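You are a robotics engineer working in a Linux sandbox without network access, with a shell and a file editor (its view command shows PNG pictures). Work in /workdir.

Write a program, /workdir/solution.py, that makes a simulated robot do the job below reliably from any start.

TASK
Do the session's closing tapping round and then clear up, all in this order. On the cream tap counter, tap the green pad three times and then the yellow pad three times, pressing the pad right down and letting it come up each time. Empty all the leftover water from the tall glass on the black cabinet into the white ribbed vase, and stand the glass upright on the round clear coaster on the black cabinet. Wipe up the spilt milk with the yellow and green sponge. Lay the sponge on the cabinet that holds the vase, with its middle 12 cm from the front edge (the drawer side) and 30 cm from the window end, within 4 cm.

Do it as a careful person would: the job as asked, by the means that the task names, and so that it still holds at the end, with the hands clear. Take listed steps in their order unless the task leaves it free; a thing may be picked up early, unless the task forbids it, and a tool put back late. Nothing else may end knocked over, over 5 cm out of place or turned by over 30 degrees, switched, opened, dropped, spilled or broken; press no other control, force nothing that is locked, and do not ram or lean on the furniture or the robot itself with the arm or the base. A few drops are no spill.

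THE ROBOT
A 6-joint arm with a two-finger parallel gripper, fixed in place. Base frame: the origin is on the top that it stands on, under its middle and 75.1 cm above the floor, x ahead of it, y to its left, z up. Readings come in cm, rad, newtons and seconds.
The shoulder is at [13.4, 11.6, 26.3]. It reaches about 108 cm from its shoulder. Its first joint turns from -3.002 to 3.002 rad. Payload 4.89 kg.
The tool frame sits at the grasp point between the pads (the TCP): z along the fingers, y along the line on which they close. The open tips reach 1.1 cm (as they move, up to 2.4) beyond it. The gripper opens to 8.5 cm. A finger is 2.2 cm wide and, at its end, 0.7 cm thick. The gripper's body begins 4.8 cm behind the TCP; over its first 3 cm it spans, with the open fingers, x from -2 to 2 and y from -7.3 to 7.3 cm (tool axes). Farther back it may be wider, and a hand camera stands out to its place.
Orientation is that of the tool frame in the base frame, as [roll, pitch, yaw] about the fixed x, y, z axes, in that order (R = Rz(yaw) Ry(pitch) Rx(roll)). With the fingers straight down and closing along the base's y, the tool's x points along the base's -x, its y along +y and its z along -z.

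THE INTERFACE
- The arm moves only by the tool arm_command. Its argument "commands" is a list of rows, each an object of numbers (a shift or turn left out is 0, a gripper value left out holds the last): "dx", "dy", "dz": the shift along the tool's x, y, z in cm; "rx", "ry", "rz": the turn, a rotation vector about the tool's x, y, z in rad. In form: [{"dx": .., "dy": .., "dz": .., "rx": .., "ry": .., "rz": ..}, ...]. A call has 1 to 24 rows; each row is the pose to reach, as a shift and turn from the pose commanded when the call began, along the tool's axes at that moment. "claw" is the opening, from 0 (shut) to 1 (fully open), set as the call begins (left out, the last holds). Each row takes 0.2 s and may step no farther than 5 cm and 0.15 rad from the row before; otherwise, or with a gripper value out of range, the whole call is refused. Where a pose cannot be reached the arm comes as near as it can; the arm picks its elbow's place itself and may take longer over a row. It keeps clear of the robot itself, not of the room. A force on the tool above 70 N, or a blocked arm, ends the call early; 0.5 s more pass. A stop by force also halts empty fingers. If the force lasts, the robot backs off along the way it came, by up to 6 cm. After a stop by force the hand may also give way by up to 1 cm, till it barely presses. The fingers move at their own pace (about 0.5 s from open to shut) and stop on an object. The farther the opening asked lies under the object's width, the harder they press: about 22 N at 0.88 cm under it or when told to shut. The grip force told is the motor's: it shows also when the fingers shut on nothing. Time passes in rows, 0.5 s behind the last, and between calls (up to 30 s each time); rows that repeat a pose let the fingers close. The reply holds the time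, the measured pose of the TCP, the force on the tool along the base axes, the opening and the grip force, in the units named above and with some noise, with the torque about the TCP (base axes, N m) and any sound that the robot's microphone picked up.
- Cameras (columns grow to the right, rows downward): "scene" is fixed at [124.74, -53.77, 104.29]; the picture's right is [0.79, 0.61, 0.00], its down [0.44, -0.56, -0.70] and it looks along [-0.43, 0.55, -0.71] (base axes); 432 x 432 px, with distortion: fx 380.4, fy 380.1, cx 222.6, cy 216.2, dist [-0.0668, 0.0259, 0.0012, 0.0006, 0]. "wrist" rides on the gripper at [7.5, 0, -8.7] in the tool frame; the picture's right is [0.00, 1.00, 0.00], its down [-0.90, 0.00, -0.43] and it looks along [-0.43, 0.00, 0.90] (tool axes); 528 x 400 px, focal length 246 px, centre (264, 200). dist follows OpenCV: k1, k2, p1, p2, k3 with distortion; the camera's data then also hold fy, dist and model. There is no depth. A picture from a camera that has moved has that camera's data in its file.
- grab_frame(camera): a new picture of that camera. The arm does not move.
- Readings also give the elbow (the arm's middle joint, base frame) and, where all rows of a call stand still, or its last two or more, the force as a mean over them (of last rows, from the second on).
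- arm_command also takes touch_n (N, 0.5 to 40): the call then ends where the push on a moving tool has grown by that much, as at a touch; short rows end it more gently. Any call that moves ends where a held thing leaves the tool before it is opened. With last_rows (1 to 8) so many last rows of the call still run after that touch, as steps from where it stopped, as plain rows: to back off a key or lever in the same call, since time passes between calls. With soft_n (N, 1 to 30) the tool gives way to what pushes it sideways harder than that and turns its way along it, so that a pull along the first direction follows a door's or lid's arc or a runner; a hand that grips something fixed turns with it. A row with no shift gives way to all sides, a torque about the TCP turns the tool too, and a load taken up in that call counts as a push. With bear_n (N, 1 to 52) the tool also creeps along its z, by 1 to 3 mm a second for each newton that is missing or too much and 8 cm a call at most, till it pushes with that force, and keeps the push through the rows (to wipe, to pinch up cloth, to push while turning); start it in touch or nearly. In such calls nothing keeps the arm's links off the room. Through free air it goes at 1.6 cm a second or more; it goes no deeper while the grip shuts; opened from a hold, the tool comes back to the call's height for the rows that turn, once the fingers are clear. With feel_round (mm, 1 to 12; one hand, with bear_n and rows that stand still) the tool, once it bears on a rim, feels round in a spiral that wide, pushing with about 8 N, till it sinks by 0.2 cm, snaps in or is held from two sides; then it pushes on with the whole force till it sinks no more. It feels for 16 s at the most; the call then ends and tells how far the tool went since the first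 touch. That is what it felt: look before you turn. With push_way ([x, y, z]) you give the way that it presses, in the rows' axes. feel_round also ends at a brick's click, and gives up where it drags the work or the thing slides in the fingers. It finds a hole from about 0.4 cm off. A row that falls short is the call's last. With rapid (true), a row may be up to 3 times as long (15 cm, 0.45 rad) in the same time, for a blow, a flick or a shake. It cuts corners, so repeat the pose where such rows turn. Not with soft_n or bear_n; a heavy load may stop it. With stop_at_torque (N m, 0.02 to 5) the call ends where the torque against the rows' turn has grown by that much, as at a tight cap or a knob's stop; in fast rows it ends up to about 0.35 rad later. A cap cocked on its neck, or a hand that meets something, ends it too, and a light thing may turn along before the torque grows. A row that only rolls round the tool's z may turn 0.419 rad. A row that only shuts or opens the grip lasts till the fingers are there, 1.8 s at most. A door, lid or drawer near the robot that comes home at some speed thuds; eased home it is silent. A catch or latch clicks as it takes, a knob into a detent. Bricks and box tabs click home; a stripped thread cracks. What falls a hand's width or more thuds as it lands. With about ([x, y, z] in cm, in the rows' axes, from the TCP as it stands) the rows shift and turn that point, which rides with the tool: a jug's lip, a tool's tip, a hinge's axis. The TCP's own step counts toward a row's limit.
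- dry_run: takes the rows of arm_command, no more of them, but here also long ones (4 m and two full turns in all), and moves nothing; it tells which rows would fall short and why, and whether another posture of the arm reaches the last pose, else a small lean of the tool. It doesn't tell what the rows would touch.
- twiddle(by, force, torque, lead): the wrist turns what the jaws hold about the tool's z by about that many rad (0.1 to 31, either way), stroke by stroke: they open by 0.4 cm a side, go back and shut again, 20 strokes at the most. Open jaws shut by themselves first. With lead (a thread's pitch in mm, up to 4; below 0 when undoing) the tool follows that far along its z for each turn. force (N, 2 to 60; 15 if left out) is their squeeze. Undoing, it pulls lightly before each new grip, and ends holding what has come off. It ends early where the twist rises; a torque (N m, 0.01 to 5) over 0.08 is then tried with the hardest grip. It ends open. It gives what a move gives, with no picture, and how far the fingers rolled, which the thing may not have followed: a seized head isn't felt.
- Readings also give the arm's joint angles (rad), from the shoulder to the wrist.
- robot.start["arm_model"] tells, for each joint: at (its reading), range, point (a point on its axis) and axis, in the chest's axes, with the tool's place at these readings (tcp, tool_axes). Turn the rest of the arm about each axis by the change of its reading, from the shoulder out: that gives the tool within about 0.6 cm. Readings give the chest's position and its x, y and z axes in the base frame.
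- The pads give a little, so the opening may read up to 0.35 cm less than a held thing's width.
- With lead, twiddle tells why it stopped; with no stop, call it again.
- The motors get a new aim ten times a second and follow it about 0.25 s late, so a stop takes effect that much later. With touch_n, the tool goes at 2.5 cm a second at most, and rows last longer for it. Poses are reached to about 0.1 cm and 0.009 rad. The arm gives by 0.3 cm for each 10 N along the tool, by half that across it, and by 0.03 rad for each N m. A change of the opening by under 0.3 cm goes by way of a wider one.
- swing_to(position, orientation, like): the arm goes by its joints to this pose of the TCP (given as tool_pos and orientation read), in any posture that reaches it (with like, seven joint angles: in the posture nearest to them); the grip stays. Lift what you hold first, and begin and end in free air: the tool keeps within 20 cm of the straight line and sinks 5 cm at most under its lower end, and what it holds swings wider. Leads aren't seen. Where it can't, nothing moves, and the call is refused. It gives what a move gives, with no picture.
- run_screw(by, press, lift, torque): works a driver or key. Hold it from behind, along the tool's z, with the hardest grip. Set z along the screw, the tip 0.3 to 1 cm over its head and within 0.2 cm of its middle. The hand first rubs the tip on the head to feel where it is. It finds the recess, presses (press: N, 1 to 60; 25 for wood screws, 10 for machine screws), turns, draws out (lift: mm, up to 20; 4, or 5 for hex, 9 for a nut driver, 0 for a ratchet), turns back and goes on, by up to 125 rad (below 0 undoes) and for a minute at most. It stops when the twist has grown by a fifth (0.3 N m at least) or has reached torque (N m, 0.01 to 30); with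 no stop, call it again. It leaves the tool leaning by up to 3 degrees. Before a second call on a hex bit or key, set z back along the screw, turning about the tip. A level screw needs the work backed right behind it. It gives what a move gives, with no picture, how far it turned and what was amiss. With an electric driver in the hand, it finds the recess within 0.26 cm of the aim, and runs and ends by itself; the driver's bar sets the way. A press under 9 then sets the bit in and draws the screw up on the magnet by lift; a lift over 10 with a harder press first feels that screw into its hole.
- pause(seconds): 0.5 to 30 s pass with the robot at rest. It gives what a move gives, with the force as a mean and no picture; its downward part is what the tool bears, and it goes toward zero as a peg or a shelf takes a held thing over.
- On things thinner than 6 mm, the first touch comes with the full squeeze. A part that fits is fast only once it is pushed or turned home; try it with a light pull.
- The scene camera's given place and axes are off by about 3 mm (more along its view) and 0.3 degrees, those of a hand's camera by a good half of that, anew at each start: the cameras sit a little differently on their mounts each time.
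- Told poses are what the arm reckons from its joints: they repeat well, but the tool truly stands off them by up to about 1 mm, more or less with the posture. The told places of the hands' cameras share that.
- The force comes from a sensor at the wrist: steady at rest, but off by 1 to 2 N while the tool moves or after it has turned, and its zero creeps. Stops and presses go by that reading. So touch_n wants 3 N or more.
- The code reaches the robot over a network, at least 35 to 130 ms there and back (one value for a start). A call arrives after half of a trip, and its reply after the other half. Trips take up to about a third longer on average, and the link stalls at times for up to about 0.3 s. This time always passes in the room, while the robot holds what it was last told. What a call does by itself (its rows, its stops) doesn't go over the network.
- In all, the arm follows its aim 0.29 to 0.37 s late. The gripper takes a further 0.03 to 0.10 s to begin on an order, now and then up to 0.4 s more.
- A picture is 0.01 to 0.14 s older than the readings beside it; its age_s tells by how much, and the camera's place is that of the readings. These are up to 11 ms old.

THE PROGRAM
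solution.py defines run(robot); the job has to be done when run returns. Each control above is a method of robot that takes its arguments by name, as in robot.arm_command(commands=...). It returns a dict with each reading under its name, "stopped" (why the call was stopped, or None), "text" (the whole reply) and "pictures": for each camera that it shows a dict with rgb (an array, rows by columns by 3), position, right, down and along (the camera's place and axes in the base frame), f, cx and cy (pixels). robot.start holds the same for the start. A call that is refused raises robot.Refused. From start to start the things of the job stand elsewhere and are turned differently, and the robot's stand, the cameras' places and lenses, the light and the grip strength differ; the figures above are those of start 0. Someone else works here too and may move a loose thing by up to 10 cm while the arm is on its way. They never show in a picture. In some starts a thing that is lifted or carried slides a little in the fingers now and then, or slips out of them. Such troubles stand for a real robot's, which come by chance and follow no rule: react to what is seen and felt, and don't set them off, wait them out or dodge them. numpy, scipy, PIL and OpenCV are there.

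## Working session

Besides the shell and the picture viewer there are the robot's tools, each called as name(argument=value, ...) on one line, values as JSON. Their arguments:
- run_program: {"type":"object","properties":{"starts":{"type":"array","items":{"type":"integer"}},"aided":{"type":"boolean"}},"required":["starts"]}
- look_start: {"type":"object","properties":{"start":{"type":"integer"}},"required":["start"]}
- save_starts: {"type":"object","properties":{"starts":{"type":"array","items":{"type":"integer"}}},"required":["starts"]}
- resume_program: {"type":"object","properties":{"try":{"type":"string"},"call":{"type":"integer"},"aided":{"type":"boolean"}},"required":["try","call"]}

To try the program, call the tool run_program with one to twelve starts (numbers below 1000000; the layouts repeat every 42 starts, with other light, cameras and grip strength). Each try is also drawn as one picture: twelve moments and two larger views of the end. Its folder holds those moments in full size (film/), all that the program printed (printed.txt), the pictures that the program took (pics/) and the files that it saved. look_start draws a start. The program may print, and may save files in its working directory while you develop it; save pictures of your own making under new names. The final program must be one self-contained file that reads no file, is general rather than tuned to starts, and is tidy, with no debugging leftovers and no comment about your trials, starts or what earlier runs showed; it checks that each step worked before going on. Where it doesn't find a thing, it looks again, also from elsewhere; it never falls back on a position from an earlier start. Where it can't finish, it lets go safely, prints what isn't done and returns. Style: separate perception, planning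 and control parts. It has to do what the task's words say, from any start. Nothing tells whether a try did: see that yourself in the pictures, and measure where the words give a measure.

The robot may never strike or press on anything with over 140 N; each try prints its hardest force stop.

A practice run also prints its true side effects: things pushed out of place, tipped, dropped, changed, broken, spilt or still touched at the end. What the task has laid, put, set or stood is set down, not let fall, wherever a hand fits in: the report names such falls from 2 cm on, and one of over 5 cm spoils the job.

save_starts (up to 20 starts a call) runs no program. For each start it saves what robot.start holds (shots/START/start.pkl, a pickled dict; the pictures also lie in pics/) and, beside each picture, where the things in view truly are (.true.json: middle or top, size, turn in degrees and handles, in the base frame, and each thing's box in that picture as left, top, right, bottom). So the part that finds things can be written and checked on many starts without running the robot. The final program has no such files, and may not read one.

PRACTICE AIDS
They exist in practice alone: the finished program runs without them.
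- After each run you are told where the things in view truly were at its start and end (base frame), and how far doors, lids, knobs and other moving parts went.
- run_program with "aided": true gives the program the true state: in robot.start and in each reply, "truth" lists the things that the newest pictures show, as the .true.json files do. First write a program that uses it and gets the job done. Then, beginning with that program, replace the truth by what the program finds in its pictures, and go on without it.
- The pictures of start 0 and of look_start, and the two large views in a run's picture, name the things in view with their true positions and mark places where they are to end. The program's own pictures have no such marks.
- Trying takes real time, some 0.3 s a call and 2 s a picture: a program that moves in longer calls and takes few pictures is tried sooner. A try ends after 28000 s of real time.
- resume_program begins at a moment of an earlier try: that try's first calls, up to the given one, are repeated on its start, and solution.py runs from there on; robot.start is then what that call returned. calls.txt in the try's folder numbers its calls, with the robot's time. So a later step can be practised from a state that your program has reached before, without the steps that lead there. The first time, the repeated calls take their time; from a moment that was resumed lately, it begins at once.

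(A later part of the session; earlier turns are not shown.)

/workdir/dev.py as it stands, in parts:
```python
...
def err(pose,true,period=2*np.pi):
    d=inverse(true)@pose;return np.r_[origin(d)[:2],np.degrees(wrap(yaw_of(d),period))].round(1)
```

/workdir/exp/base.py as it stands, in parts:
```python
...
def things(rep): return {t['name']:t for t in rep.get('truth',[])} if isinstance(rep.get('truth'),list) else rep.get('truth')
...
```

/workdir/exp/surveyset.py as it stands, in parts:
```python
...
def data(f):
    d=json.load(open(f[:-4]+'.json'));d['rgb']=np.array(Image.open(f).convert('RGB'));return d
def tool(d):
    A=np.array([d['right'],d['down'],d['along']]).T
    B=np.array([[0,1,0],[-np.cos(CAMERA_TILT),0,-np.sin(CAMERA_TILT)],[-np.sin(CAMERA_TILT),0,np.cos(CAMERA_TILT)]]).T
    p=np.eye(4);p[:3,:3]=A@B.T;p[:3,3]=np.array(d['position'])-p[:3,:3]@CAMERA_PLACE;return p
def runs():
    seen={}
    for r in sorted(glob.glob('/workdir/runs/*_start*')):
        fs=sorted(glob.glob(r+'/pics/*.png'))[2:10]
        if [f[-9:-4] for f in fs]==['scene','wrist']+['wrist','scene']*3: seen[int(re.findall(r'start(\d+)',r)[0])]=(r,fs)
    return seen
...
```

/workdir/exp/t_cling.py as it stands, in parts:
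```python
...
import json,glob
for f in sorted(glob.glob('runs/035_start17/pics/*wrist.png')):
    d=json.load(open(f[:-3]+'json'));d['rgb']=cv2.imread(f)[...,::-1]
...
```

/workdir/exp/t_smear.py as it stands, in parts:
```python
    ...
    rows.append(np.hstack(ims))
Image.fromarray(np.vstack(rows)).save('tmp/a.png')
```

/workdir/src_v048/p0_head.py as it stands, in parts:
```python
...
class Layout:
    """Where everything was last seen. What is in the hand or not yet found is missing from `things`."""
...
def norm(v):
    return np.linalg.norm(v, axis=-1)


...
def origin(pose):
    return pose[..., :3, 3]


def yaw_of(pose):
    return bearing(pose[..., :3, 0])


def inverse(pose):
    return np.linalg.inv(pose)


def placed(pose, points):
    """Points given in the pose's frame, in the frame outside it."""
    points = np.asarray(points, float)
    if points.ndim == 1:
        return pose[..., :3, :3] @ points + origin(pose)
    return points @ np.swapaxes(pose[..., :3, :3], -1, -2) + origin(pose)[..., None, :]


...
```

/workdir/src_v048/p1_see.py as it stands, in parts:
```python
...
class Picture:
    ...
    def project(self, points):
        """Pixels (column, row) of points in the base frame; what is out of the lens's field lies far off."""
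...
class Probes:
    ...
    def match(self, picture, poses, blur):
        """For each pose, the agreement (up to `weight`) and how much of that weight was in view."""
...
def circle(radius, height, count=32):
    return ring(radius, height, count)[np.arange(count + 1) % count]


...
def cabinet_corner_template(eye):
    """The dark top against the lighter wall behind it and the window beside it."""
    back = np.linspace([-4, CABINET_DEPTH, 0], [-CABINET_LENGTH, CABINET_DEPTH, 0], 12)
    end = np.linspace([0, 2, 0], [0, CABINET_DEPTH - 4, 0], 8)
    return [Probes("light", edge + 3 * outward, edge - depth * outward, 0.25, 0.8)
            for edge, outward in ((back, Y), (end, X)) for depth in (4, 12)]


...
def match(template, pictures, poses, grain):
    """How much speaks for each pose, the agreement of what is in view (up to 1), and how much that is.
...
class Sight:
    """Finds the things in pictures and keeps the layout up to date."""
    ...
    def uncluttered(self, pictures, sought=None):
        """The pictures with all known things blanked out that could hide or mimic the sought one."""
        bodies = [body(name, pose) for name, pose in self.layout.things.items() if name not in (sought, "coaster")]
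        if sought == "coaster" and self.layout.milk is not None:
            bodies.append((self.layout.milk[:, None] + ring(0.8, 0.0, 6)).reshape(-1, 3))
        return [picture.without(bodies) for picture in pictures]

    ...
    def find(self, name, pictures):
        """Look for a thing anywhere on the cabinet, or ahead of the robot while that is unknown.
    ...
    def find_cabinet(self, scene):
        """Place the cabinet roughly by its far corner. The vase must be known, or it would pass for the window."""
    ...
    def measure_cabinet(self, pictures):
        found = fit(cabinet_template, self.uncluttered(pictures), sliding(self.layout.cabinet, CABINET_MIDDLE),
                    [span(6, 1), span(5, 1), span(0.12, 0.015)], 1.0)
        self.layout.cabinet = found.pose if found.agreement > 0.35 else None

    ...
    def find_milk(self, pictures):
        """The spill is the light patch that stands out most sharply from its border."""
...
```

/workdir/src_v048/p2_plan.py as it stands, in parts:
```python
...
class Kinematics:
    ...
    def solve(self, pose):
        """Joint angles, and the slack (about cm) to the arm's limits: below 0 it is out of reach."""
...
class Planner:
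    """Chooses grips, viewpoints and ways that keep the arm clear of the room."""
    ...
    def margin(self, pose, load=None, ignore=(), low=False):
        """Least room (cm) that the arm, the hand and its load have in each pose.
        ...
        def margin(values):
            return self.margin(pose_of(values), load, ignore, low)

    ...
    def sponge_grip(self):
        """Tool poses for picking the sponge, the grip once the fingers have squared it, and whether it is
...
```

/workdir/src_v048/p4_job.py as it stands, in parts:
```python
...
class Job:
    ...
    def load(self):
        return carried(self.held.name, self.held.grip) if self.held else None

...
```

run_program(starts=[311796,908310,307451,896096,982657,959392,697668,515128,741522,520166,766085,909003], aided=false)

```text
start 311796: the program ran to its end; ended at 254 s after 137 calls; force stops 0; side effects: none; picture: runs/049_start311796/film.png
truly, at the start (base frame, cm): green tapping pad middle [42.3, -4.0, 4.1], slid to -0.0 (shut 0.0, open 0.6); yellow tapping pad middle [49.3, -4.0, 4.2], slid to -0.0 (shut 0.0, open 0.6); tall glass middle [71.9, 25.0, 7.9], turned 38.0 degrees; ribbed vase middle [106.2, 18.1, 13.6], turned 85.0 degrees; glass coaster middle [49.6, 19.0, 0.5], turned -112.0 degrees; sponge middle [103.0, -4.0, 1.6]; right cabinet top top [82.9, 13.0, 0.0], turned 0.0 degrees
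truly, at the end (base frame, cm): green tapping pad middle [42.3, -4.0, 4.1], slid to -0.0 (shut 0.0, open 0.6); yellow tapping pad middle [49.3, -4.0, 4.2], slid to -0.0 (shut 0.0, open 0.6); tall glass middle [49.1, 19.2, 8.4], turned 58.0 degrees; ribbed vase middle [106.2, 18.1, 13.6], turned 85.0 degrees; sponge middle [99.0, -0.5, 1.6]; right cabinet top top [82.9, 13.0, 0.0], turned 0.0 degrees; red tapping pad middle [56.3, -4.0, 4.2], slid to -0.0 (shut 0.0, open 0.6)
truly, parts that move: green tapping pad slides from 0 (shut) to 6 (open) mm: -0 at the start, -0 to 6 on the way, -0 at the end; yellow tapping pad slides from 0 (shut) to 6 (open) mm: -0 at the start, -0 to 6 on the way, -0 at the end; red tapping pad slides from 0 (shut) to 6 (open) mm: -0 at the start, -0 to -0 on the way, -0 at the end; zero button slides from 0 (shut) to 6 (open) mm: -0 at the start, -0 to -0 on the way, -0 at the end; counter pointer turns from 0 (shut) to 243 (open) degrees: 0 at the start, 0 to 72.9 on the way, 72.9 at the end; right cabinet upper drawer slides from 0 (shut) to 400 (open) mm: 0 at the start, 0 to 0 on the way, 0 at the end
The job is done.

start 908310: the program ran to its end; ended at 282 s after 158 calls; force stops 0; side effects: none; picture: runs/049_start908310/film.png
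truly, at the start (base frame, cm): green tapping pad middle [45.5, -4.0, 4.3], slid to -0.0 (shut 0.0, open 0.6); yellow tapping pad middle [52.5, -4.0, 4.3], slid to -0.0 (shut 0.0, open 0.6); tall glass middle [69.6, 19.5, 7.9], turned -74.0 degrees; ribbed vase middle [104.0, 17.9, 13.6], turned 0.0 degrees; glass coaster middle [69.0, 33.4, 0.5], turned 172.0 degrees; sponge middle [102.5, 0.2, 1.6]; right cabinet top top [82.9, 13.0, 0.0], turned 0.0 degrees
truly, at the end (base frame, cm): green tapping pad middle [45.5, -4.0, 4.3], slid to -0.0 (shut 0.0, open 0.6); yellow tapping pad middle [52.5, -4.0, 4.3], slid to -0.0 (shut 0.0, open 0.6); tall glass middle [69.2, 33.6, 8.4], turned -95.0 degrees; ribbed vase middle [104.0, 17.9, 13.6], turned 0.0 degrees; glass coaster middle [69.0, 33.4, 0.5], turned 172.0 degrees; sponge middle [98.3, -0.3, 1.6]; right cabinet top top [82.9, 13.0, 0.0], turned 0.0 degrees; red tapping pad middle [59.5, -4.0, 4.3], slid to -0.0 (shut 0.0, open 0.6); zero button middle [57.8, 2.8, 4.2], slid to -0.0 (shut 0.0, open 0.6)
truly, parts that move: green tapping pad slides from 0 (shut) to 6 (open) mm: -0 at the start, -0 to 6 on the way, -0 at the end; yellow tapping pad slides from 0 (shut) to 6 (open) mm: -0 at the start, -0 to 6 on the way, -0 at the end; zero button slides from 0 (shut) to 6 (open) mm: -0 at the start, -0 to -0 on the way, -0 at the end; red tapping pad slides from 0 (shut) to 6 (open) mm: -0 at the start, -0 to -0 on the way, -0 at the end; counter pointer turns from 0 (shut) to 243 (open) degrees: 0 at the start, 0 to 72.9 on the way, 72.9 at the end; right cabinet upper drawer slides from 0 (shut) to 400 (open) mm: 0 at the start, 0 to 0 on the way, 0 at the end
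The job is done.

start 307451: the program ran to its end; ended at 255 s after 139 calls; force stops 0; side effects: none; picture: runs/049_start307451/film.png
truly, at the start (base frame, cm): green tapping pad middle [45.1, -9.0, 4.3], slid to -0.0 (shut 0.0, open 0.6); yellow tapping pad middle [52.1, -9.0, 4.3], slid to -0.0 (shut 0.0, open 0.6); tall glass middle [81.5, 4.1, 7.9], turned 101.0 degrees; ribbed vase middle [105.1, 14.6, 13.6], turned 14.0 degrees; glass coaster middle [60.8, 16.3, 0.5], turned -38.0 degrees; sponge middle [108.3, -8.5, 1.6]
truly, at the end (base frame, cm): green tapping pad middle [45.1, -9.0, 4.3], slid to -0.0 (shut 0.0, open 0.6); yellow tapping pad middle [52.1, -9.0, 4.3], slid to -0.0 (shut 0.0, open 0.6); tall glass middle [61.1, 15.6, 8.4], turned 135.0 degrees; ribbed vase middle [105.1, 14.6, 13.6], turned 14.0 degrees; sponge middle [98.3, -5.6, 1.6]; right cabinet top top [82.9, 8.0, 0.0], turned 0.0 degrees; red tapping pad middle [59.1, -9.0, 4.3], slid to -0.0 (shut 0.0, open 0.6)
truly, parts that move: green tapping pad slides from 0 (shut) to 6 (open) mm: -0 at the start, -0 to 6 on the way, -0 at the end; yellow tapping pad slides from 0 (shut) to 6 (open) mm: -0 at the start, -0 to 6 on the way, -0 at the end; zero button slides from 0 (shut) to 6 (open) mm: -0 at the start, -0 to -0 on the way, -0 at the end; red tapping pad slides from 0 (shut) to 6 (open) mm: -0 at the start, -0 to -0 on the way, -0 at the end; counter pointer turns from 0 (shut) to 243 (open) degrees: 0 at the start, 0 to 72.9 on the way, 72.9 at the end; right cabinet upper drawer slides from 0 (shut) to 400 (open) mm: 0 at the start, 0 to 0 on the way, 0 at the end
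The job is done.

start 896096: the program ran to its end; ended at 229 s after 133 calls; force stops 0; side effects: none; picture: runs/049_start896096/film.png
truly, at the start (base frame, cm): green tapping pad middle [46.7, -9.0, 4.3], slid to -0.0 (shut 0.0, open 0.6); yellow tapping pad middle [53.7, -9.0, 4.3], slid to -0.0 (shut 0.0, open 0.6); tall glass middle [85.2, 17.6, 7.9], turned 103.0 degrees; ribbed vase middle [105.2, 12.9, 13.6], turned 0.0 degrees; glass coaster middle [71.5, 19.2, 0.5], turned 122.0 degrees; sponge middle [101.1, -7.7, 1.6]; right cabinet top top [77.9, 8.0, 0.0], turned 0.0 degrees
truly, at the end (base frame, cm): green tapping pad middle [46.7, -9.0, 4.3], slid to -0.0 (shut 0.0, open 0.6); yellow tapping pad middle [53.7, -9.0, 4.3], slid to -0.0 (shut 0.0, open 0.6); tall glass middle [71.2, 19.2, 8.4], turned 134.0 degrees; ribbed vase middle [105.2, 12.9, 13.6], turned 0.0 degrees; glass coaster middle [71.5, 19.2, 0.5], turned 122.0 degrees; sponge middle [93.8, -5.7, 1.6]; right cabinet top top [77.9, 8.0, 0.0], turned 0.0 degrees; red tapping pad middle [60.7, -9.0, 4.3], slid to -0.0 (shut 0.0, open 0.6); zero button middle [59.0, -2.2, 4.2], slid to -0.0 (shut 0.0, open 0.6); tap counter middle [53.7, -5.0, 1.8], turned 0.0 degrees
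truly, parts that move: green tapping pad slides from 0 (shut) to 6 (open) mm: -0 at the start, -0 to 6 on the way, -0 at the end; yellow tapping pad slides from 0 (shut) to 6 (open) mm: -0 at the start, -0 to 6 on the way, -0 at the end; zero button slides from 0 (shut) to 6 (open) mm: -0 at the start, -0 to -0 on the way, -0 at the end; red tapping pad slides from 0 (shut) to 6 (open) mm: -0 at the start, -0 to -0 on the way, -0 at the end; counter pointer turns from 0 (shut) to 243 (open) degrees: 0 at the start, 0 to 72.9 on the way, 72.9 at the end; right cabinet upper drawer slides from 0 (shut) to 400 (open) mm: 0 at the start, 0 to 0 on the way, 0 at the end
The job is done.

start 982657: the program ran to its end; ended at 257 s after 138 calls; force stops 0; side effects: none; picture: runs/049_start982657/film.png
truly, at the start (base frame, cm): green tapping pad middle [21.2, -33.9, 4.3], slid to -0.0 (shut 0.0, open 0.6); yellow tapping pad middle [26.2, -38.9, 4.3], slid to -0.0 (shut 0.0, open 0.6); tall glass middle [61.8, -48.9, 7.9], turned -165.0 degrees; ribbed vase middle [78.0, -59.7, 13.6], turned -45.0 degrees; glass coaster middle [47.1, -10.7, 0.5], turned -16.0 degrees; sponge middle [61.5, -72.9, 1.6]; right cabinet top top [60.8, -49.4, 0.0], turned -45.0 degrees
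truly, at the end (base frame, cm): green tapping pad middle [21.2, -33.9, 4.3], slid to -0.0 (shut 0.0, open 0.6); yellow tapping pad middle [26.2, -38.9, 4.3], slid to -0.0 (shut 0.0, open 0.6); tall glass middle [47.2, -10.9, 8.4], turned -125.0 degrees; ribbed vase middle [78.0, -59.7, 13.6], turned -45.0 degrees; glass coaster middle [47.1, -10.7, 0.5], turned -16.0 degrees; sponge middle [62.8, -70.6, 1.6]; right cabinet top top [60.8, -49.4, 0.0], turned -45.0 degrees; red tapping pad middle [31.1, -43.8, 4.3], slid to -0.0 (shut 0.0, open 0.6); zero button middle [34.7, -37.8, 4.2], slid to -0.0 (shut 0.0, open 0.6)
truly, parts that move: green tapping pad slides from 0 (shut) to 6 (open) mm: -0 at the start, -0 to 6 on the way, -0 at the end; yellow tapping pad slides from 0 (shut) to 6 (open) mm: -0 at the start, -0 to 6 on the way, -0 at the end; zero button slides from 0 (shut) to 6 (open) mm: -0 at the start, -0 to -0 on the way, -0 at the end; red tapping pad slides from 0 (shut) to 6 (open) mm: -0 at the start, -0 to -0 on the way, -0 at the end; counter pointer turns from 0 (shut) to 243 (open) degrees: 0 at the start, 0 to 72.9 on the way, 72.9 at the end; right cabinet upper drawer slides from 0 (shut) to 400 (open) mm: 0 at the start, 0 to 0 on the way, 0 at the end
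The job is done.

start 959392: the program ran to its end; ended at 233 s after 135 calls; force stops 0; side effects: none; picture: runs/049_start959392/film.png
truly, at the start (base frame, cm): green tapping pad middle [44.2, -4.0, 4.3], slid to -0.0 (shut 0.0, open 0.6); yellow tapping pad middle [51.2, -4.0, 4.3], slid to -0.0 (shut 0.0, open 0.6); tall glass middle [72.1, 27.3, 7.9], turned 110.0 degrees; ribbed vase middle [102.6, 17.9, 13.6], turned 0.0 degrees; glass coaster middle [60.0, 25.1, 0.5], turned -141.0 degrees; sponge middle [102.6, -3.6, 1.6]; right cabinet top top [82.9, 13.0, 0.0], turned 0.0 degrees
truly, at the end (base frame, cm): green tapping pad middle [44.2, -4.0, 4.3], slid to -0.0 (shut 0.0, open 0.6); yellow tapping pad middle [51.2, -4.0, 4.3], slid to -0.0 (shut 0.0, open 0.6); tall glass middle [60.0, 25.3, 8.4], turned 115.0 degrees; ribbed vase middle [102.6, 17.9, 13.6], turned 0.0 degrees; sponge middle [99.0, -0.4, 1.6]; right cabinet top top [82.9, 13.0, 0.0], turned 0.0 degrees; red tapping pad middle [58.2, -4.0, 4.3], slid to -0.0 (shut 0.0, open 0.6); zero button middle [56.5, 2.8, 4.2], slid to -0.0 (shut 0.0, open 0.6)
truly, parts that move: green tapping pad slides from 0 (shut) to 6 (open) mm: -0 at the start, -0 to 6 on the way, -0 at the end; yellow tapping pad slides from 0 (shut) to 6 (open) mm: -0 at the start, -0 to 6 on the way, -0 at the end; red tapping pad slides from 0 (shut) to 6 (open) mm: -0 at the start, -0 to -0 on the way, -0 at the end; zero button slides from 0 (shut) to 6 (open) mm: -0 at the start, -0 to -0 on the way, -0 at the end; counter pointer turns from 0 (shut) to 243 (open) degrees: 0 at the start, 0 to 72.9 on the way, 72.9 at the end; right cabinet upper drawer slides from 0 (shut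) to 400 (open) mm: 0 at the start, 0 to 0 on the way, 0 at the end
The job is done.

start 697668: the program ran to its end; ended at 266 s after 140 calls; force stops 0; side effects: none; picture: runs/049_start697668/film.png
truly, at the start (base frame, cm): green tapping pad middle [36.4, -9.0, 3.9], slid to -0.0 (shut 0.0, open 0.6); yellow tapping pad middle [43.4, -9.0, 4.1], slid to -0.0 (shut 0.0, open 0.6); tall glass middle [58.5, 25.8, 7.9], turned 134.0 degrees; ribbed vase middle [95.1, 12.9, 13.6], turned 0.0 degrees; glass coaster middle [42.8, 14.3, 0.5], turned 40.0 degrees; sponge middle [93.5, -7.2, 1.6]; right cabinet top top [77.9, 8.0, 0.0], turned 0.0 degrees
truly, at the end (base frame, cm): green tapping pad middle [36.4, -9.0, 3.9], slid to -0.0 (shut 0.0, open 0.6); yellow tapping pad middle [43.4, -9.0, 4.1], slid to -0.0 (shut 0.0, open 0.6); tall glass middle [42.4, 14.5, 8.4], turned 145.0 degrees; ribbed vase middle [95.1, 12.9, 13.6], turned 0.0 degrees; sponge middle [93.9, -5.5, 1.6]; right cabinet top top [77.9, 8.0, 0.0], turned 0.0 degrees; red tapping pad middle [50.4, -9.0, 4.2], slid to -0.0 (shut 0.0, open 0.6)
truly, parts that move: green tapping pad slides from 0 (shut) to 6 (open) mm: -0 at the start, -0 to 6 on the way, -0 at the end; yellow tapping pad slides from 0 (shut) to 6 (open) mm: -0 at the start, -0 to 6 on the way, -0 at the end; red tapping pad slides from 0 (shut) to 6 (open) mm: -0 at the start, -0 to -0 on the way, -0 at the end; zero button slides from 0 (shut) to 6 (open) mm: -0 at the start, -0 to -0 on the way, -0 at the end; counter pointer turns from 0 (shut) to 243 (open) degrees: 0 at the start, 0 to 72.9 on the way, 72.9 at the end; right cabinet upper drawer slides from 0 (shut) to 400 (open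) mm: 0 at the start, 0 to 0 on the way, 0 at the end
The job is done.

start 515128: the program ran to its end; ended at 288 s after 161 calls; force stops 0; side effects: none; picture: runs/049_start515128/film.png
truly, at the start (base frame, cm): green tapping pad middle [47.5, -4.0, 4.3], slid to -0.0 (shut 0.0, open 0.6); yellow tapping pad middle [54.5, -4.0, 4.3], slid to -0.0 (shut 0.0, open 0.6); tall glass middle [81.7, 13.0, 7.9], turned 36.0 degrees; ribbed vase middle [110.6, 17.9, 13.6], turned 7.0 degrees; glass coaster middle [76.3, 27.1, 0.5], turned -39.0 degrees; sponge middle [110.9, -3.9, 1.6]; right cabinet top top [82.9, 13.0, 0.0], turned 0.0 degrees
truly, at the end (base frame, cm): tall glass middle [76.3, 27.5, 8.4], turned 42.0 degrees; ribbed vase middle [110.6, 17.9, 13.6], turned 7.0 degrees; glass coaster middle [76.3, 27.1, 0.5], turned -39.0 degrees; sponge middle [98.8, -0.8, 1.6]; right cabinet top top [82.9, 13.0, 0.0], turned 0.0 degrees; red tapping pad middle [61.5, -4.0, 4.3], slid to -0.0 (shut 0.0, open 0.6); zero button middle [59.8, 2.8, 4.2], slid to -0.0 (shut 0.0, open 0.6)
truly, parts that move: green tapping pad slides from 0 (shut) to 6 (open) mm: -0 at the start, -0 to 6 on the way, -0 at the end; yellow tapping pad slides from 0 (shut) to 6 (open) mm: -0 at the start, -0 to 6 on the way, -0 at the end; zero button slides from 0 (shut) to 6 (open) mm: -0 at the start, -0 to -0 on the way, -0 at the end; red tapping pad slides from 0 (shut) to 6 (open) mm: -0 at the start, -0 to -0 on the way, -0 at the end; counter pointer turns from 0 (shut) to 243 (open) degrees: 0 at the start, 0 to 72.9 on the way, 72.9 at the end; right cabinet upper drawer slides from 0 (shut) to 400 (open) mm: 0 at the start, 0 to 0 on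 the way, 0 at the end
The job is done.

start 741522: the program ran to its end; ended at 250 s after 141 calls; force stops 0; side effects: sponge was laid on the spill, not wiped over it; picture: runs/049_start741522/film.png
truly, at the start (base frame, cm): green tapping pad middle [40.0, -9.0, 4.3], slid to -0.0 (shut 0.0, open 0.6); yellow tapping pad middle [47.0, -9.0, 4.3], slid to -0.0 (shut 0.0, open 0.6); tall glass middle [71.7, 16.1, 7.9], turned 55.0 degrees; ribbed vase middle [97.1, 13.4, 13.6], turned 172.0 degrees; glass coaster middle [52.5, 15.5, 0.5], turned 68.0 degrees; sponge middle [101.2, -8.7, 1.6]; right cabinet top top [77.9, 8.0, 0.0], turned 0.0 degrees
truly, at the end (base frame, cm): green tapping pad middle [40.0, -9.0, 4.3], slid to -0.0 (shut 0.0, open 0.6); yellow tapping pad middle [47.0, -9.0, 4.3], slid to -0.0 (shut 0.0, open 0.6); tall glass middle [52.0, 15.7, 8.4], turned 86.0 degrees; ribbed vase middle [97.1, 13.4, 13.6], turned 172.0 degrees; glass coaster middle [52.5, 15.5, 0.5], turned 68.0 degrees; sponge middle [101.2, -8.7, 1.6]; right cabinet top top [77.9, 8.0, 0.0], turned 0.0 degrees; zero button middle [52.3, -2.2, 4.2], slid to -0.0 (shut 0.0, open 0.6); red tapping pad middle [54.0, -9.0, 4.3], slid to -0.0 (shut 0.0, open 0.6); tap counter middle [47.0, -5.0, 1.8], turned 0.0 degrees; counter pointer middle [42.4, -2.1, 3.9], turned to 72.9 degrees (shut 0.0, open 243.0)
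truly, parts that move: green tapping pad slides from 0 (shut) to 6 (open) mm: -0 at the start, -0 to 6 on the way, -0 at the end; yellow tapping pad slides from 0 (shut) to 6 (open) mm: -0 at the start, -0 to 6 on the way, -0 at the end; counter pointer turns from 0 (shut) to 243 (open) degrees: 0 at the start, 0 to 72.9 on the way, 72.9 at the end; zero button slides from 0 (shut) to 6 (open) mm: -0 at the start, -0 to -0 on the way, -0 at the end; red tapping pad slides from 0 (shut) to 6 (open) mm: -0 at the start, -0 to -0 on the way, -0 at the end; right cabinet upper drawer slides from 0 (shut) to 400 (open) mm: 0 at the start, 0 to 0 on the way, 0 at the end
Stopped: there is no clear way for the arm. Not done: wipe up the milk; lay the sponge in its place.

start 520166: the program ran to its end; ended at 236 s after 134 calls; force stops 0; side effects: none; picture: runs/049_start520166/film.png
truly, at the start (base frame, cm): green tapping pad middle [41.9, -4.0, 4.1], slid to -0.0 (shut 0.0, open 0.6); yellow tapping pad middle [48.9, -4.0, 4.2], slid to -0.0 (shut 0.0, open 0.6); tall glass middle [68.8, 7.0, 7.9], turned 25.0 degrees; ribbed vase middle [100.4, 17.9, 13.6], turned 0.0 degrees; glass coaster middle [52.5, 15.4, 0.5], turned -111.0 degrees; sponge middle [99.1, -0.7, 1.6]; right cabinet top top [82.9, 13.0, 0.0], turned 0.0 degrees
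truly, at the end (base frame, cm): green tapping pad middle [41.9, -4.0, 4.1], slid to -0.0 (shut 0.0, open 0.6); yellow tapping pad middle [48.9, -4.0, 4.2], slid to -0.0 (shut 0.0, open 0.6); tall glass middle [52.3, 14.9, 8.4], turned 45.0 degrees; ribbed vase middle [100.4, 17.9, 13.6], turned 0.0 degrees; sponge middle [98.2, -0.4, 1.6]; right cabinet top top [82.9, 13.0, 0.0], turned 0.0 degrees; red tapping pad middle [55.9, -4.0, 4.2], slid to -0.0 (shut 0.0, open 0.6)
truly, parts that move: green tapping pad slides from 0 (shut) to 6 (open) mm: -0 at the start, -0 to 6 on the way, -0 at the end; yellow tapping pad slides from 0 (shut) to 6 (open) mm: -0 at the start, -0 to 6 on the way, -0 at the end; red tapping pad slides from 0 (shut) to 6 (open) mm: -0 at the start, -0 to -0 on the way, -0 at the end; zero button slides from 0 (shut) to 6 (open) mm: -0 at the start, -0 to -0 on the way, -0 at the end; counter pointer turns from 0 (shut) to 243 (open) degrees: 0 at the start, 0 to 72.9 on the way, 72.9 at the end; right cabinet upper drawer slides from 0 (shut) to 400 (open) mm: 0 at the start, 0 to 0 on the way, 0 at the end
The job is done.

start 766085: the program ran to its end; ended at 271 s after 142 calls; force stops 0; side effects: none; picture: runs/049_start766085/film.png
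truly, at the start (base frame, cm): green tapping pad middle [44.4, -4.0, 4.3], slid to -0.0 (shut 0.0, open 0.6); yellow tapping pad middle [51.4, -4.0, 4.3], slid to -0.0 (shut 0.0, open 0.6); tall glass middle [84.1, 18.2, 7.9], turned 12.0 degrees; ribbed vase middle [102.8, 17.9, 13.6], turned 0.0 degrees; glass coaster middle [70.2, 12.6, 0.5], turned 156.0 degrees; sponge middle [107.7, -2.1, 1.6]; right cabinet top top [82.9, 13.0, 0.0], turned 0.0 degrees
truly, at the end (base frame, cm): green tapping pad middle [44.4, -4.0, 4.3], slid to -0.0 (shut 0.0, open 0.6); yellow tapping pad middle [51.4, -4.0, 4.3], slid to -0.0 (shut 0.0, open 0.6); tall glass middle [70.0, 12.8, 8.4], turned 50.0 degrees; ribbed vase middle [102.8, 17.9, 13.6], turned 0.0 degrees; glass coaster middle [70.2, 12.6, 0.5], turned 156.0 degrees; sponge middle [98.9, -0.2, 1.6]; right cabinet top top [82.9, 13.0, 0.0], turned 0.0 degrees; red tapping pad middle [58.4, -4.0, 4.3], slid to -0.0 (shut 0.0, open 0.6); zero button middle [56.7, 2.8, 4.2], slid to -0.0 (shut 0.0, open 0.6)
truly, parts that move: green tapping pad slides from 0 (shut) to 6 (open) mm: -0 at the start, -0 to 6 on the way, -0 at the end; yellow tapping pad slides from 0 (shut) to 6 (open) mm: -0 at the start, -0 to 6 on the way, -0 at the end; red tapping pad slides from 0 (shut) to 6 (open) mm: -0 at the start, -0 to -0 on the way, -0 at the end; zero button slides from 0 (shut) to 6 (open) mm: -0 at the start, -0 to -0 on the way, -0 at the end; counter pointer turns from 0 (shut) to 243 (open) degrees: 0 at the start, 0 to 72.9 on the way, 72.9 at the end; right cabinet upper drawer slides from 0 (shut) to 400 (open) mm: 0 at the start, 0 to 0 on the way, 0 at the end
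The job is done.

start 909003: the program ran to its end; ended at 256 s after 139 calls; force stops 0; side effects: none; picture: runs/049_start909003/film.png
truly, at the start (base frame, cm): green tapping pad middle [36.9, -4.0, 4.1], slid to -0.0 (shut 0.0, open 0.6); yellow tapping pad middle [43.9, -4.0, 4.2], slid to -0.0 (shut 0.0, open 0.6); tall glass middle [64.6, 15.2, 7.9], turned 14.0 degrees; ribbed vase middle [94.7, 19.7, 13.6], turned 173.0 degrees; glass coaster middle [58.1, 28.1, 0.5], turned -151.0 degrees; sponge middle [92.4, -3.8, 1.6]; right cabinet top top [77.9, 13.0, 0.0], turned 0.0 degrees
truly, at the end (base frame, cm): green tapping pad middle [36.9, -4.0, 4.1], slid to -0.0 (shut 0.0, open 0.6); yellow tapping pad middle [43.9, -4.0, 4.2], slid to -0.0 (shut 0.0, open 0.6); tall glass middle [58.0, 28.4, 8.4], turned 6.0 degrees; ribbed vase middle [94.7, 19.7, 13.6], turned 173.0 degrees; glass coaster middle [58.1, 28.1, 0.5], turned -151.0 degrees; sponge middle [94.0, -0.4, 1.6]; right cabinet top top [77.9, 13.0, 0.0], turned 0.0 degrees
truly, parts that move: green tapping pad slides from 0 (shut) to 6 (open) mm: -0 at the start, -0 to 6 on the way, -0 at the end; yellow tapping pad slides from 0 (shut) to 6 (open) mm: -0 at the start, -0 to 6 on the way, -0 at the end; zero button slides from 0 (shut) to 6 (open) mm: -0 at the start, -0 to -0 on the way, -0 at the end; red tapping pad slides from 0 (shut) to 6 (open) mm: -0 at the start, -0 to -0 on the way, -0 at the end; counter pointer turns from 0 (shut) to 243 (open) degrees: 0 at the start, 0 to 72.9 on the way, 72.9 at the end; right cabinet upper drawer slides from 0 (shut) to 400 (open) mm: 0 at the start, 0 to 0 on the way, 0 at the end
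The job is done.
```

View /workdir/runs/049_start741522/film.png

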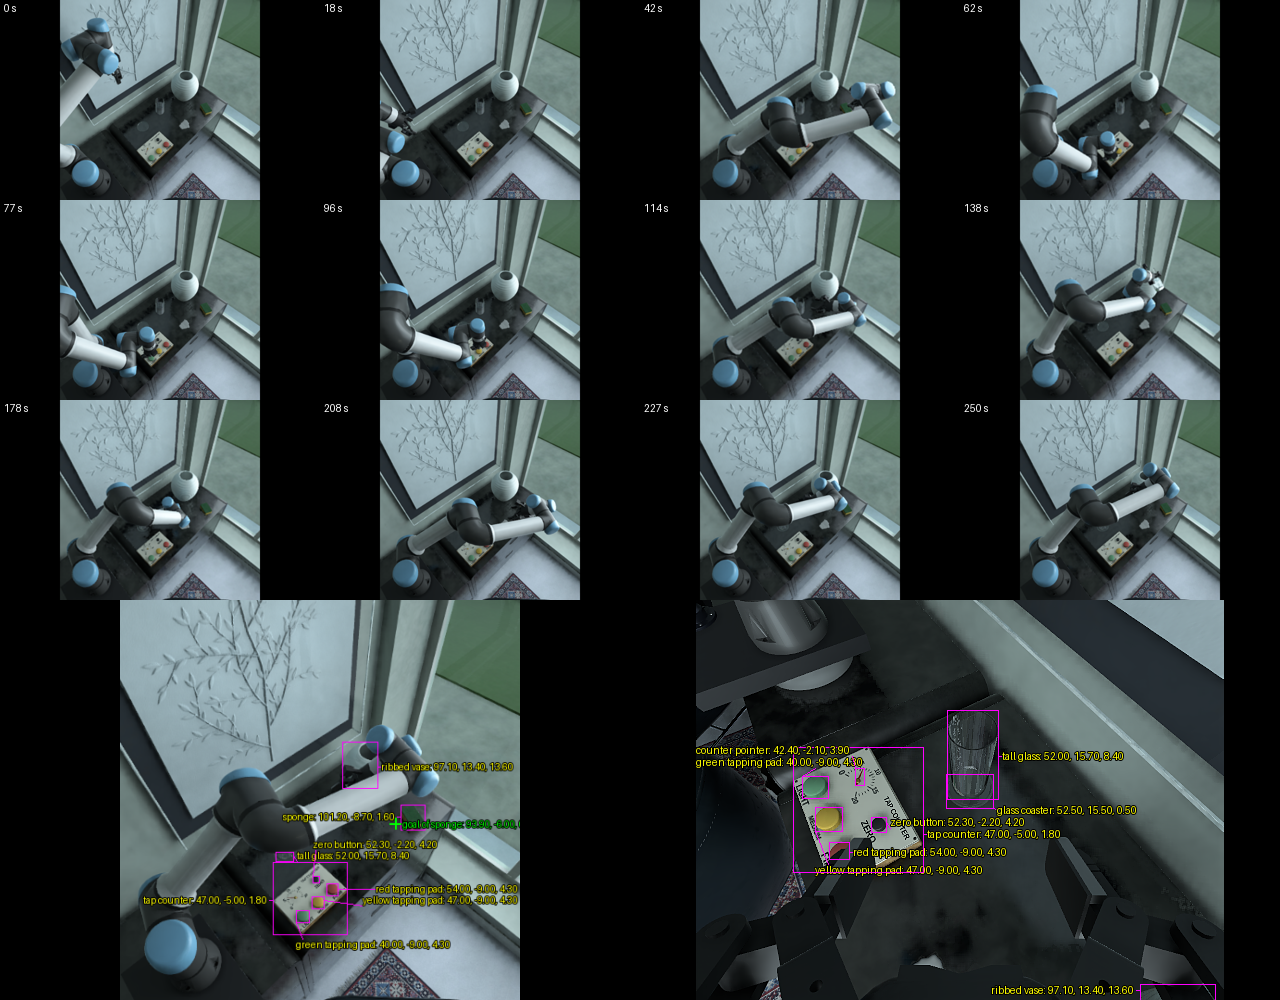

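```bash
cd /workdir && tail -45 runs/049_start741522/calls.txt | tr '\n' ';'; ls runs/049_start741522/pics | grep png | tail -16; cat > exp/t_way.py <<'E'
from exp.surveyset import *
import sys
n=741522;r,fs=runs()[n];K,P,T,cab=load(n,fs)
lay=Layout();S=Sight(lay)
for k in ('vase','counter','sponge'): S.find(k,P[:2])
S.find_cabinet(P[1]);S.measure_cabinet(P[:2]);S.measure_cabinet(P[2:])
for k in ('vase','counter','sponge','glass'): S.find(k,P[2:])
S.find_milk(P[2:]);S.find('coaster',P[2:]);lay.surveyed=True
lay.things['glass']=lay.things['coaster']
C=inverse(lay.cabinet);print('cab',err(lay.cabinet,cab))
for k,v in lay.things.items(): print(k,origin(C@v).round(1),np.degrees(yaw_of(C@v)).round(0),norm(origin(v)-origin(T[k])).round(1))
PL=Planner(K,lay)
for f in sorted(glob.glob(r+'/pics/*wrist.png'))[-9:]:
    p=tool(data(f));j,s=K.solve(p);print(os.path.basename(f),origin(C@p).round(1),j.round(2),'slack %.1f margin %.1f'%(s,PL.margin(p)))
way,grip,firm=PL.sponge_grip();print(firm,grip.round(2),K.solve(way[0]),PL.margin(way[0]))
E
./py exp/t_way.py
```

```text
97 170.3 s grab_frame;98 172.4 s arm_command;99 177.6 s arm_command;100 179.6 s arm_command;101 183.6 s arm_command;102 183.7 s grab_frame;103 185.5 s arm_command;104 185.6 s grab_frame;105 188.3 s arm_command;106 190.7 s arm_command;107 193.1 s arm_command;108 193.2 s grab_frame;109 193.3 s grab_frame;110 196.2 s arm_command;111 196.3 s grab_frame;112 196.4 s grab_frame;113 201.9 s arm_command;114 204.3 s arm_command;115 206.2 s arm_command;116 208.2 s arm_command;117 208.3 s grab_frame;118 208.3 s grab_frame;119 211.5 s arm_command;120 211.5 s grab_frame;121 211.6 s grab_frame;122 217.4 s arm_command;123 219.8 s arm_command;124 221.7 s arm_command;125 223.5 s arm_command;126 223.6 s grab_frame;127 223.7 s grab_frame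;128 226.7 s arm_command;129 226.8 s grab_frame;130 226.8 s grab_frame;131 232.6 s arm_command;132 235.0 s arm_command;133 236.8 s arm_command;134 238.8 s arm_command;135 238.8 s grab_frame;136 238.9 s grab_frame;137 242.0 s arm_command;138 242.1 s grab_frame;139 242.2 s grab_frame;140 247.8 s arm_command;141 250.2 s arm_command;128_wrist.png
129_scene.png
131_wrist.png
132_scene.png
138_wrist.png
139_scene.png
141_wrist.png
142_scene.png
148_wrist.png
149_scene.png
151_wrist.png
152_scene.png
157_wrist.png
159_scene.png
161_wrist.png
162_scene.png
cab [-21.8   0.2   0.2]
vase [-4.7 30.9  0. ] 0.0 0.2
counter [-55.3  12.6   0. ] 0.0 0.2
sponge [-1.   8.8  0. ] 66.0 0.2
glass [-49.6  33.1   0. ] 0.0 19.3
coaster [-49.6  33.1   0. ] 0.0 0.1
122_wrist.png [-40.   26.2  18.1] [-0.24  0.96  1.03  0.75  1.22  0.12] slack 15.8 margin 3.0
128_wrist.png [-25.    7.8  21.7] [-0.49  1.    0.7   0.95  1.09  0.46] slack 14.7 margin 3.1
131_wrist.png [-37.2  23.4  21.6] [-0.23  0.77  1.12  1.05  1.33  0.2 ] slack 16.4 margin 2.6
138_wrist.png [-25.    7.8  21.6] [-0.49  1.    0.7   0.95  1.09  0.46] slack 14.7 margin 3.1
141_wrist.png [-37.2  23.4  21.6] [-0.23  0.77  1.11  1.04  1.34  0.21] slack 16.5 margin 2.6
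148_wrist.png [-25.    7.9  21.6] [-0.49  1.01  0.69  0.95  1.09  0.46] slack 14.5 margin 3.1
151_wrist.png [-37.2  23.4  21.6] [-0.23  0.77  1.12  1.04  1.34  0.21] slack 16.5 margin 2.6
157_wrist.png [-25.    7.8  21.6] [-0.49  1.    0.7   0.95  1.09  0.45] slack 14.7 margin 3.1
161_wrist.png [-37.3  23.4  21.7] [-0.23  0.77  1.12  1.04  1.33  0.21] slack 16.4 margin 2.6Traceback (most recent call last):
  File "/workdir/exp/t_way.py", line 15, in <module>
    way,grip,firm=PL.sponge_grip();print(firm,grip.round(2),K.solve(way[0]),PL.margin(way[0]))
                  ~~~~~~~~~~~~~~^^
  File "<string>", line 1009, in sponge_grip
dev.NoRoom: there is no room to grip the sponge
```

```bash
cd /workdir && cat dev.py | head -60; cat > exp/t_cab2.py <<'E'
from exp.surveyset import *
import sys
n=int(sys.argv[1]);r,fs=runs()[n];K,P,T,cab=load(n,fs)
lay=Layout();S=Sight(lay)
for k in ('vase','counter','sponge'): S.find(k,P[:2])
print({k:norm(origin(v)-origin(T[k])).round(1) for k,v in lay.things.items()})
U=S.uncluttered([P[1]])
S.find_cabinet(P[1]);print('rough',err(lay.cabinet,cab));rough=lay.cabinet
for name,p in (('found',rough),('true',cab)):
    print(name,np.array(match(cabinet_corner_template,U,p[None],0.75)).round(2).T,[pr.match(U[0],p[None],1.0).round(2).ravel().tolist() for pr in cabinet_corner_template(None)])
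S.measure_cabinet(P[:2]);print('m1',err(lay.cabinet,cab));S.measure_cabinet(P[2:]);print('m2',err(lay.cabinet,cab))
for name,p in (('found',lay.cabinet),('true',cab)):
    print(name,np.array(match(cabinet_template,S.uncluttered(P[2:]),p[None],0.2)).round(2).T)
ims=[]
for f,u in ((fs[0],U[0]),(fs[7],S.uncluttered([P[7]])[0])):
    im=data(f)['rgb'].copy();im=(255*(im/255)**0.7).astype(np.uint8);im[u.free==0]=im[u.free==0]*[1,0.6,0.6];im=cv2.resize(im,None,fx=2,fy=2)
    for p,col in ((rough,(255,0,0)),(cab,(0,255,0))):
        for pr in cabinet_corner_template(None):
            for q in u.project(placed(p,np.vstack([pr.a,pr.b]))): cv2.circle(im,tuple((2*q).astype(int).tolist()),2,col,-1)
    ims.append(im)
Image.fromarray(np.hstack(ims)).save('tmp/a.png')
E
./py exp/t_cab2.py 741522
```

```text
import numpy as np,truth,geo,logs,cv2,time
exec(''.join(open(f'/workdir/src/{f}').read() for f in ('p0_head.py','p1_see.py','p2_plan.py','p3_control.py','p4_job.py')))
def true_cab(i):
    c,R=geo.cab(i);return stance(c,np.arctan2(R[1,0],R[0,0]))@shift([46,-25.7,0])
def true_poses(T):
    g=lambda n:flat(np.array(T[n]['centre']));o={}
    if 'yellow tapping pad' in T: o['counter']=stance(g('yellow tapping pad'),bearing(g('yellow tapping pad')-g('green tapping pad')))@shift([0,4,0])
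    for n,k in (('vase','ribbed vase'),('glass','tall glass'),('coaster','glass coaster')):
        if k in T: o[n]=shift(g(k))
    if 'sponge' in T:
        k=np.array(T['sponge']['corners'])[:,:2];o['sponge']=stance(g('sponge'),bearing(max([k[1]-k[0],k[2]-k[1]],key=np.linalg.norm)))
    return o
BALL=unit(np.array([p for p in itertools.product((-1.,0,1),repeat=3) if any(p)]))
def arm_bodies(K,pose):
    j=K.solve(pose)[0];out=[]
    for c,r in K.spheres(j)+[(placed(pose,np.vstack([HAND,FINGERTIPS])[:,:3]),np.vstack([HAND,FINGERTIPS])[:,3])]:
        out+=[a+(b+0.8)*BALL for a,b in zip(c,r)]
    return out
def pic(l,K):
    p=Picture(l['cam'])
    return p.without_fingers(l['gap']) if l['name']=='wrist' else p.without(arm_bodies(K,l['pose']))
def start_pics(i):
    s=truth.start(i);K=Kinematics(s);pose=shift(s['tool_pos']);pose[:3,:3]=Rotation.from_euler('xyz',s['orientation']).as_matrix()
    return [pic(dict(cam=s['pictures'][n],name=n,gap=8.5,pose=pose),K) for n in('scene','wrist')]
def err(pose,true,period=2*np.pi):
    d=inverse(true)@pose;return np.r_[origin(d)[:2],np.degrees(wrap(yaw_of(d),period))].round(1)
{'vase': np.float64(1.0), 'counter': np.float64(0.7), 'sponge': np.float64(1.1)}
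rough [-16.    3.1   2.9]
found [[0.6  0.82 0.6 ]] [[0.24, 0.25], [0.23, 0.23], [0.01, 0.03], [0.05, 0.09]]
true [[0.51 0.68 0.64]] [[0.19, 0.19], [0.17, 0.17], [0.05, 0.16], [0.06, 0.12]]
m1 [-17.6   1.    1.5]
m2 [-21.8   0.2   0.2]
found [[0.71 0.59 1.51]]
true [[0.74 0.61 1.59]]
```

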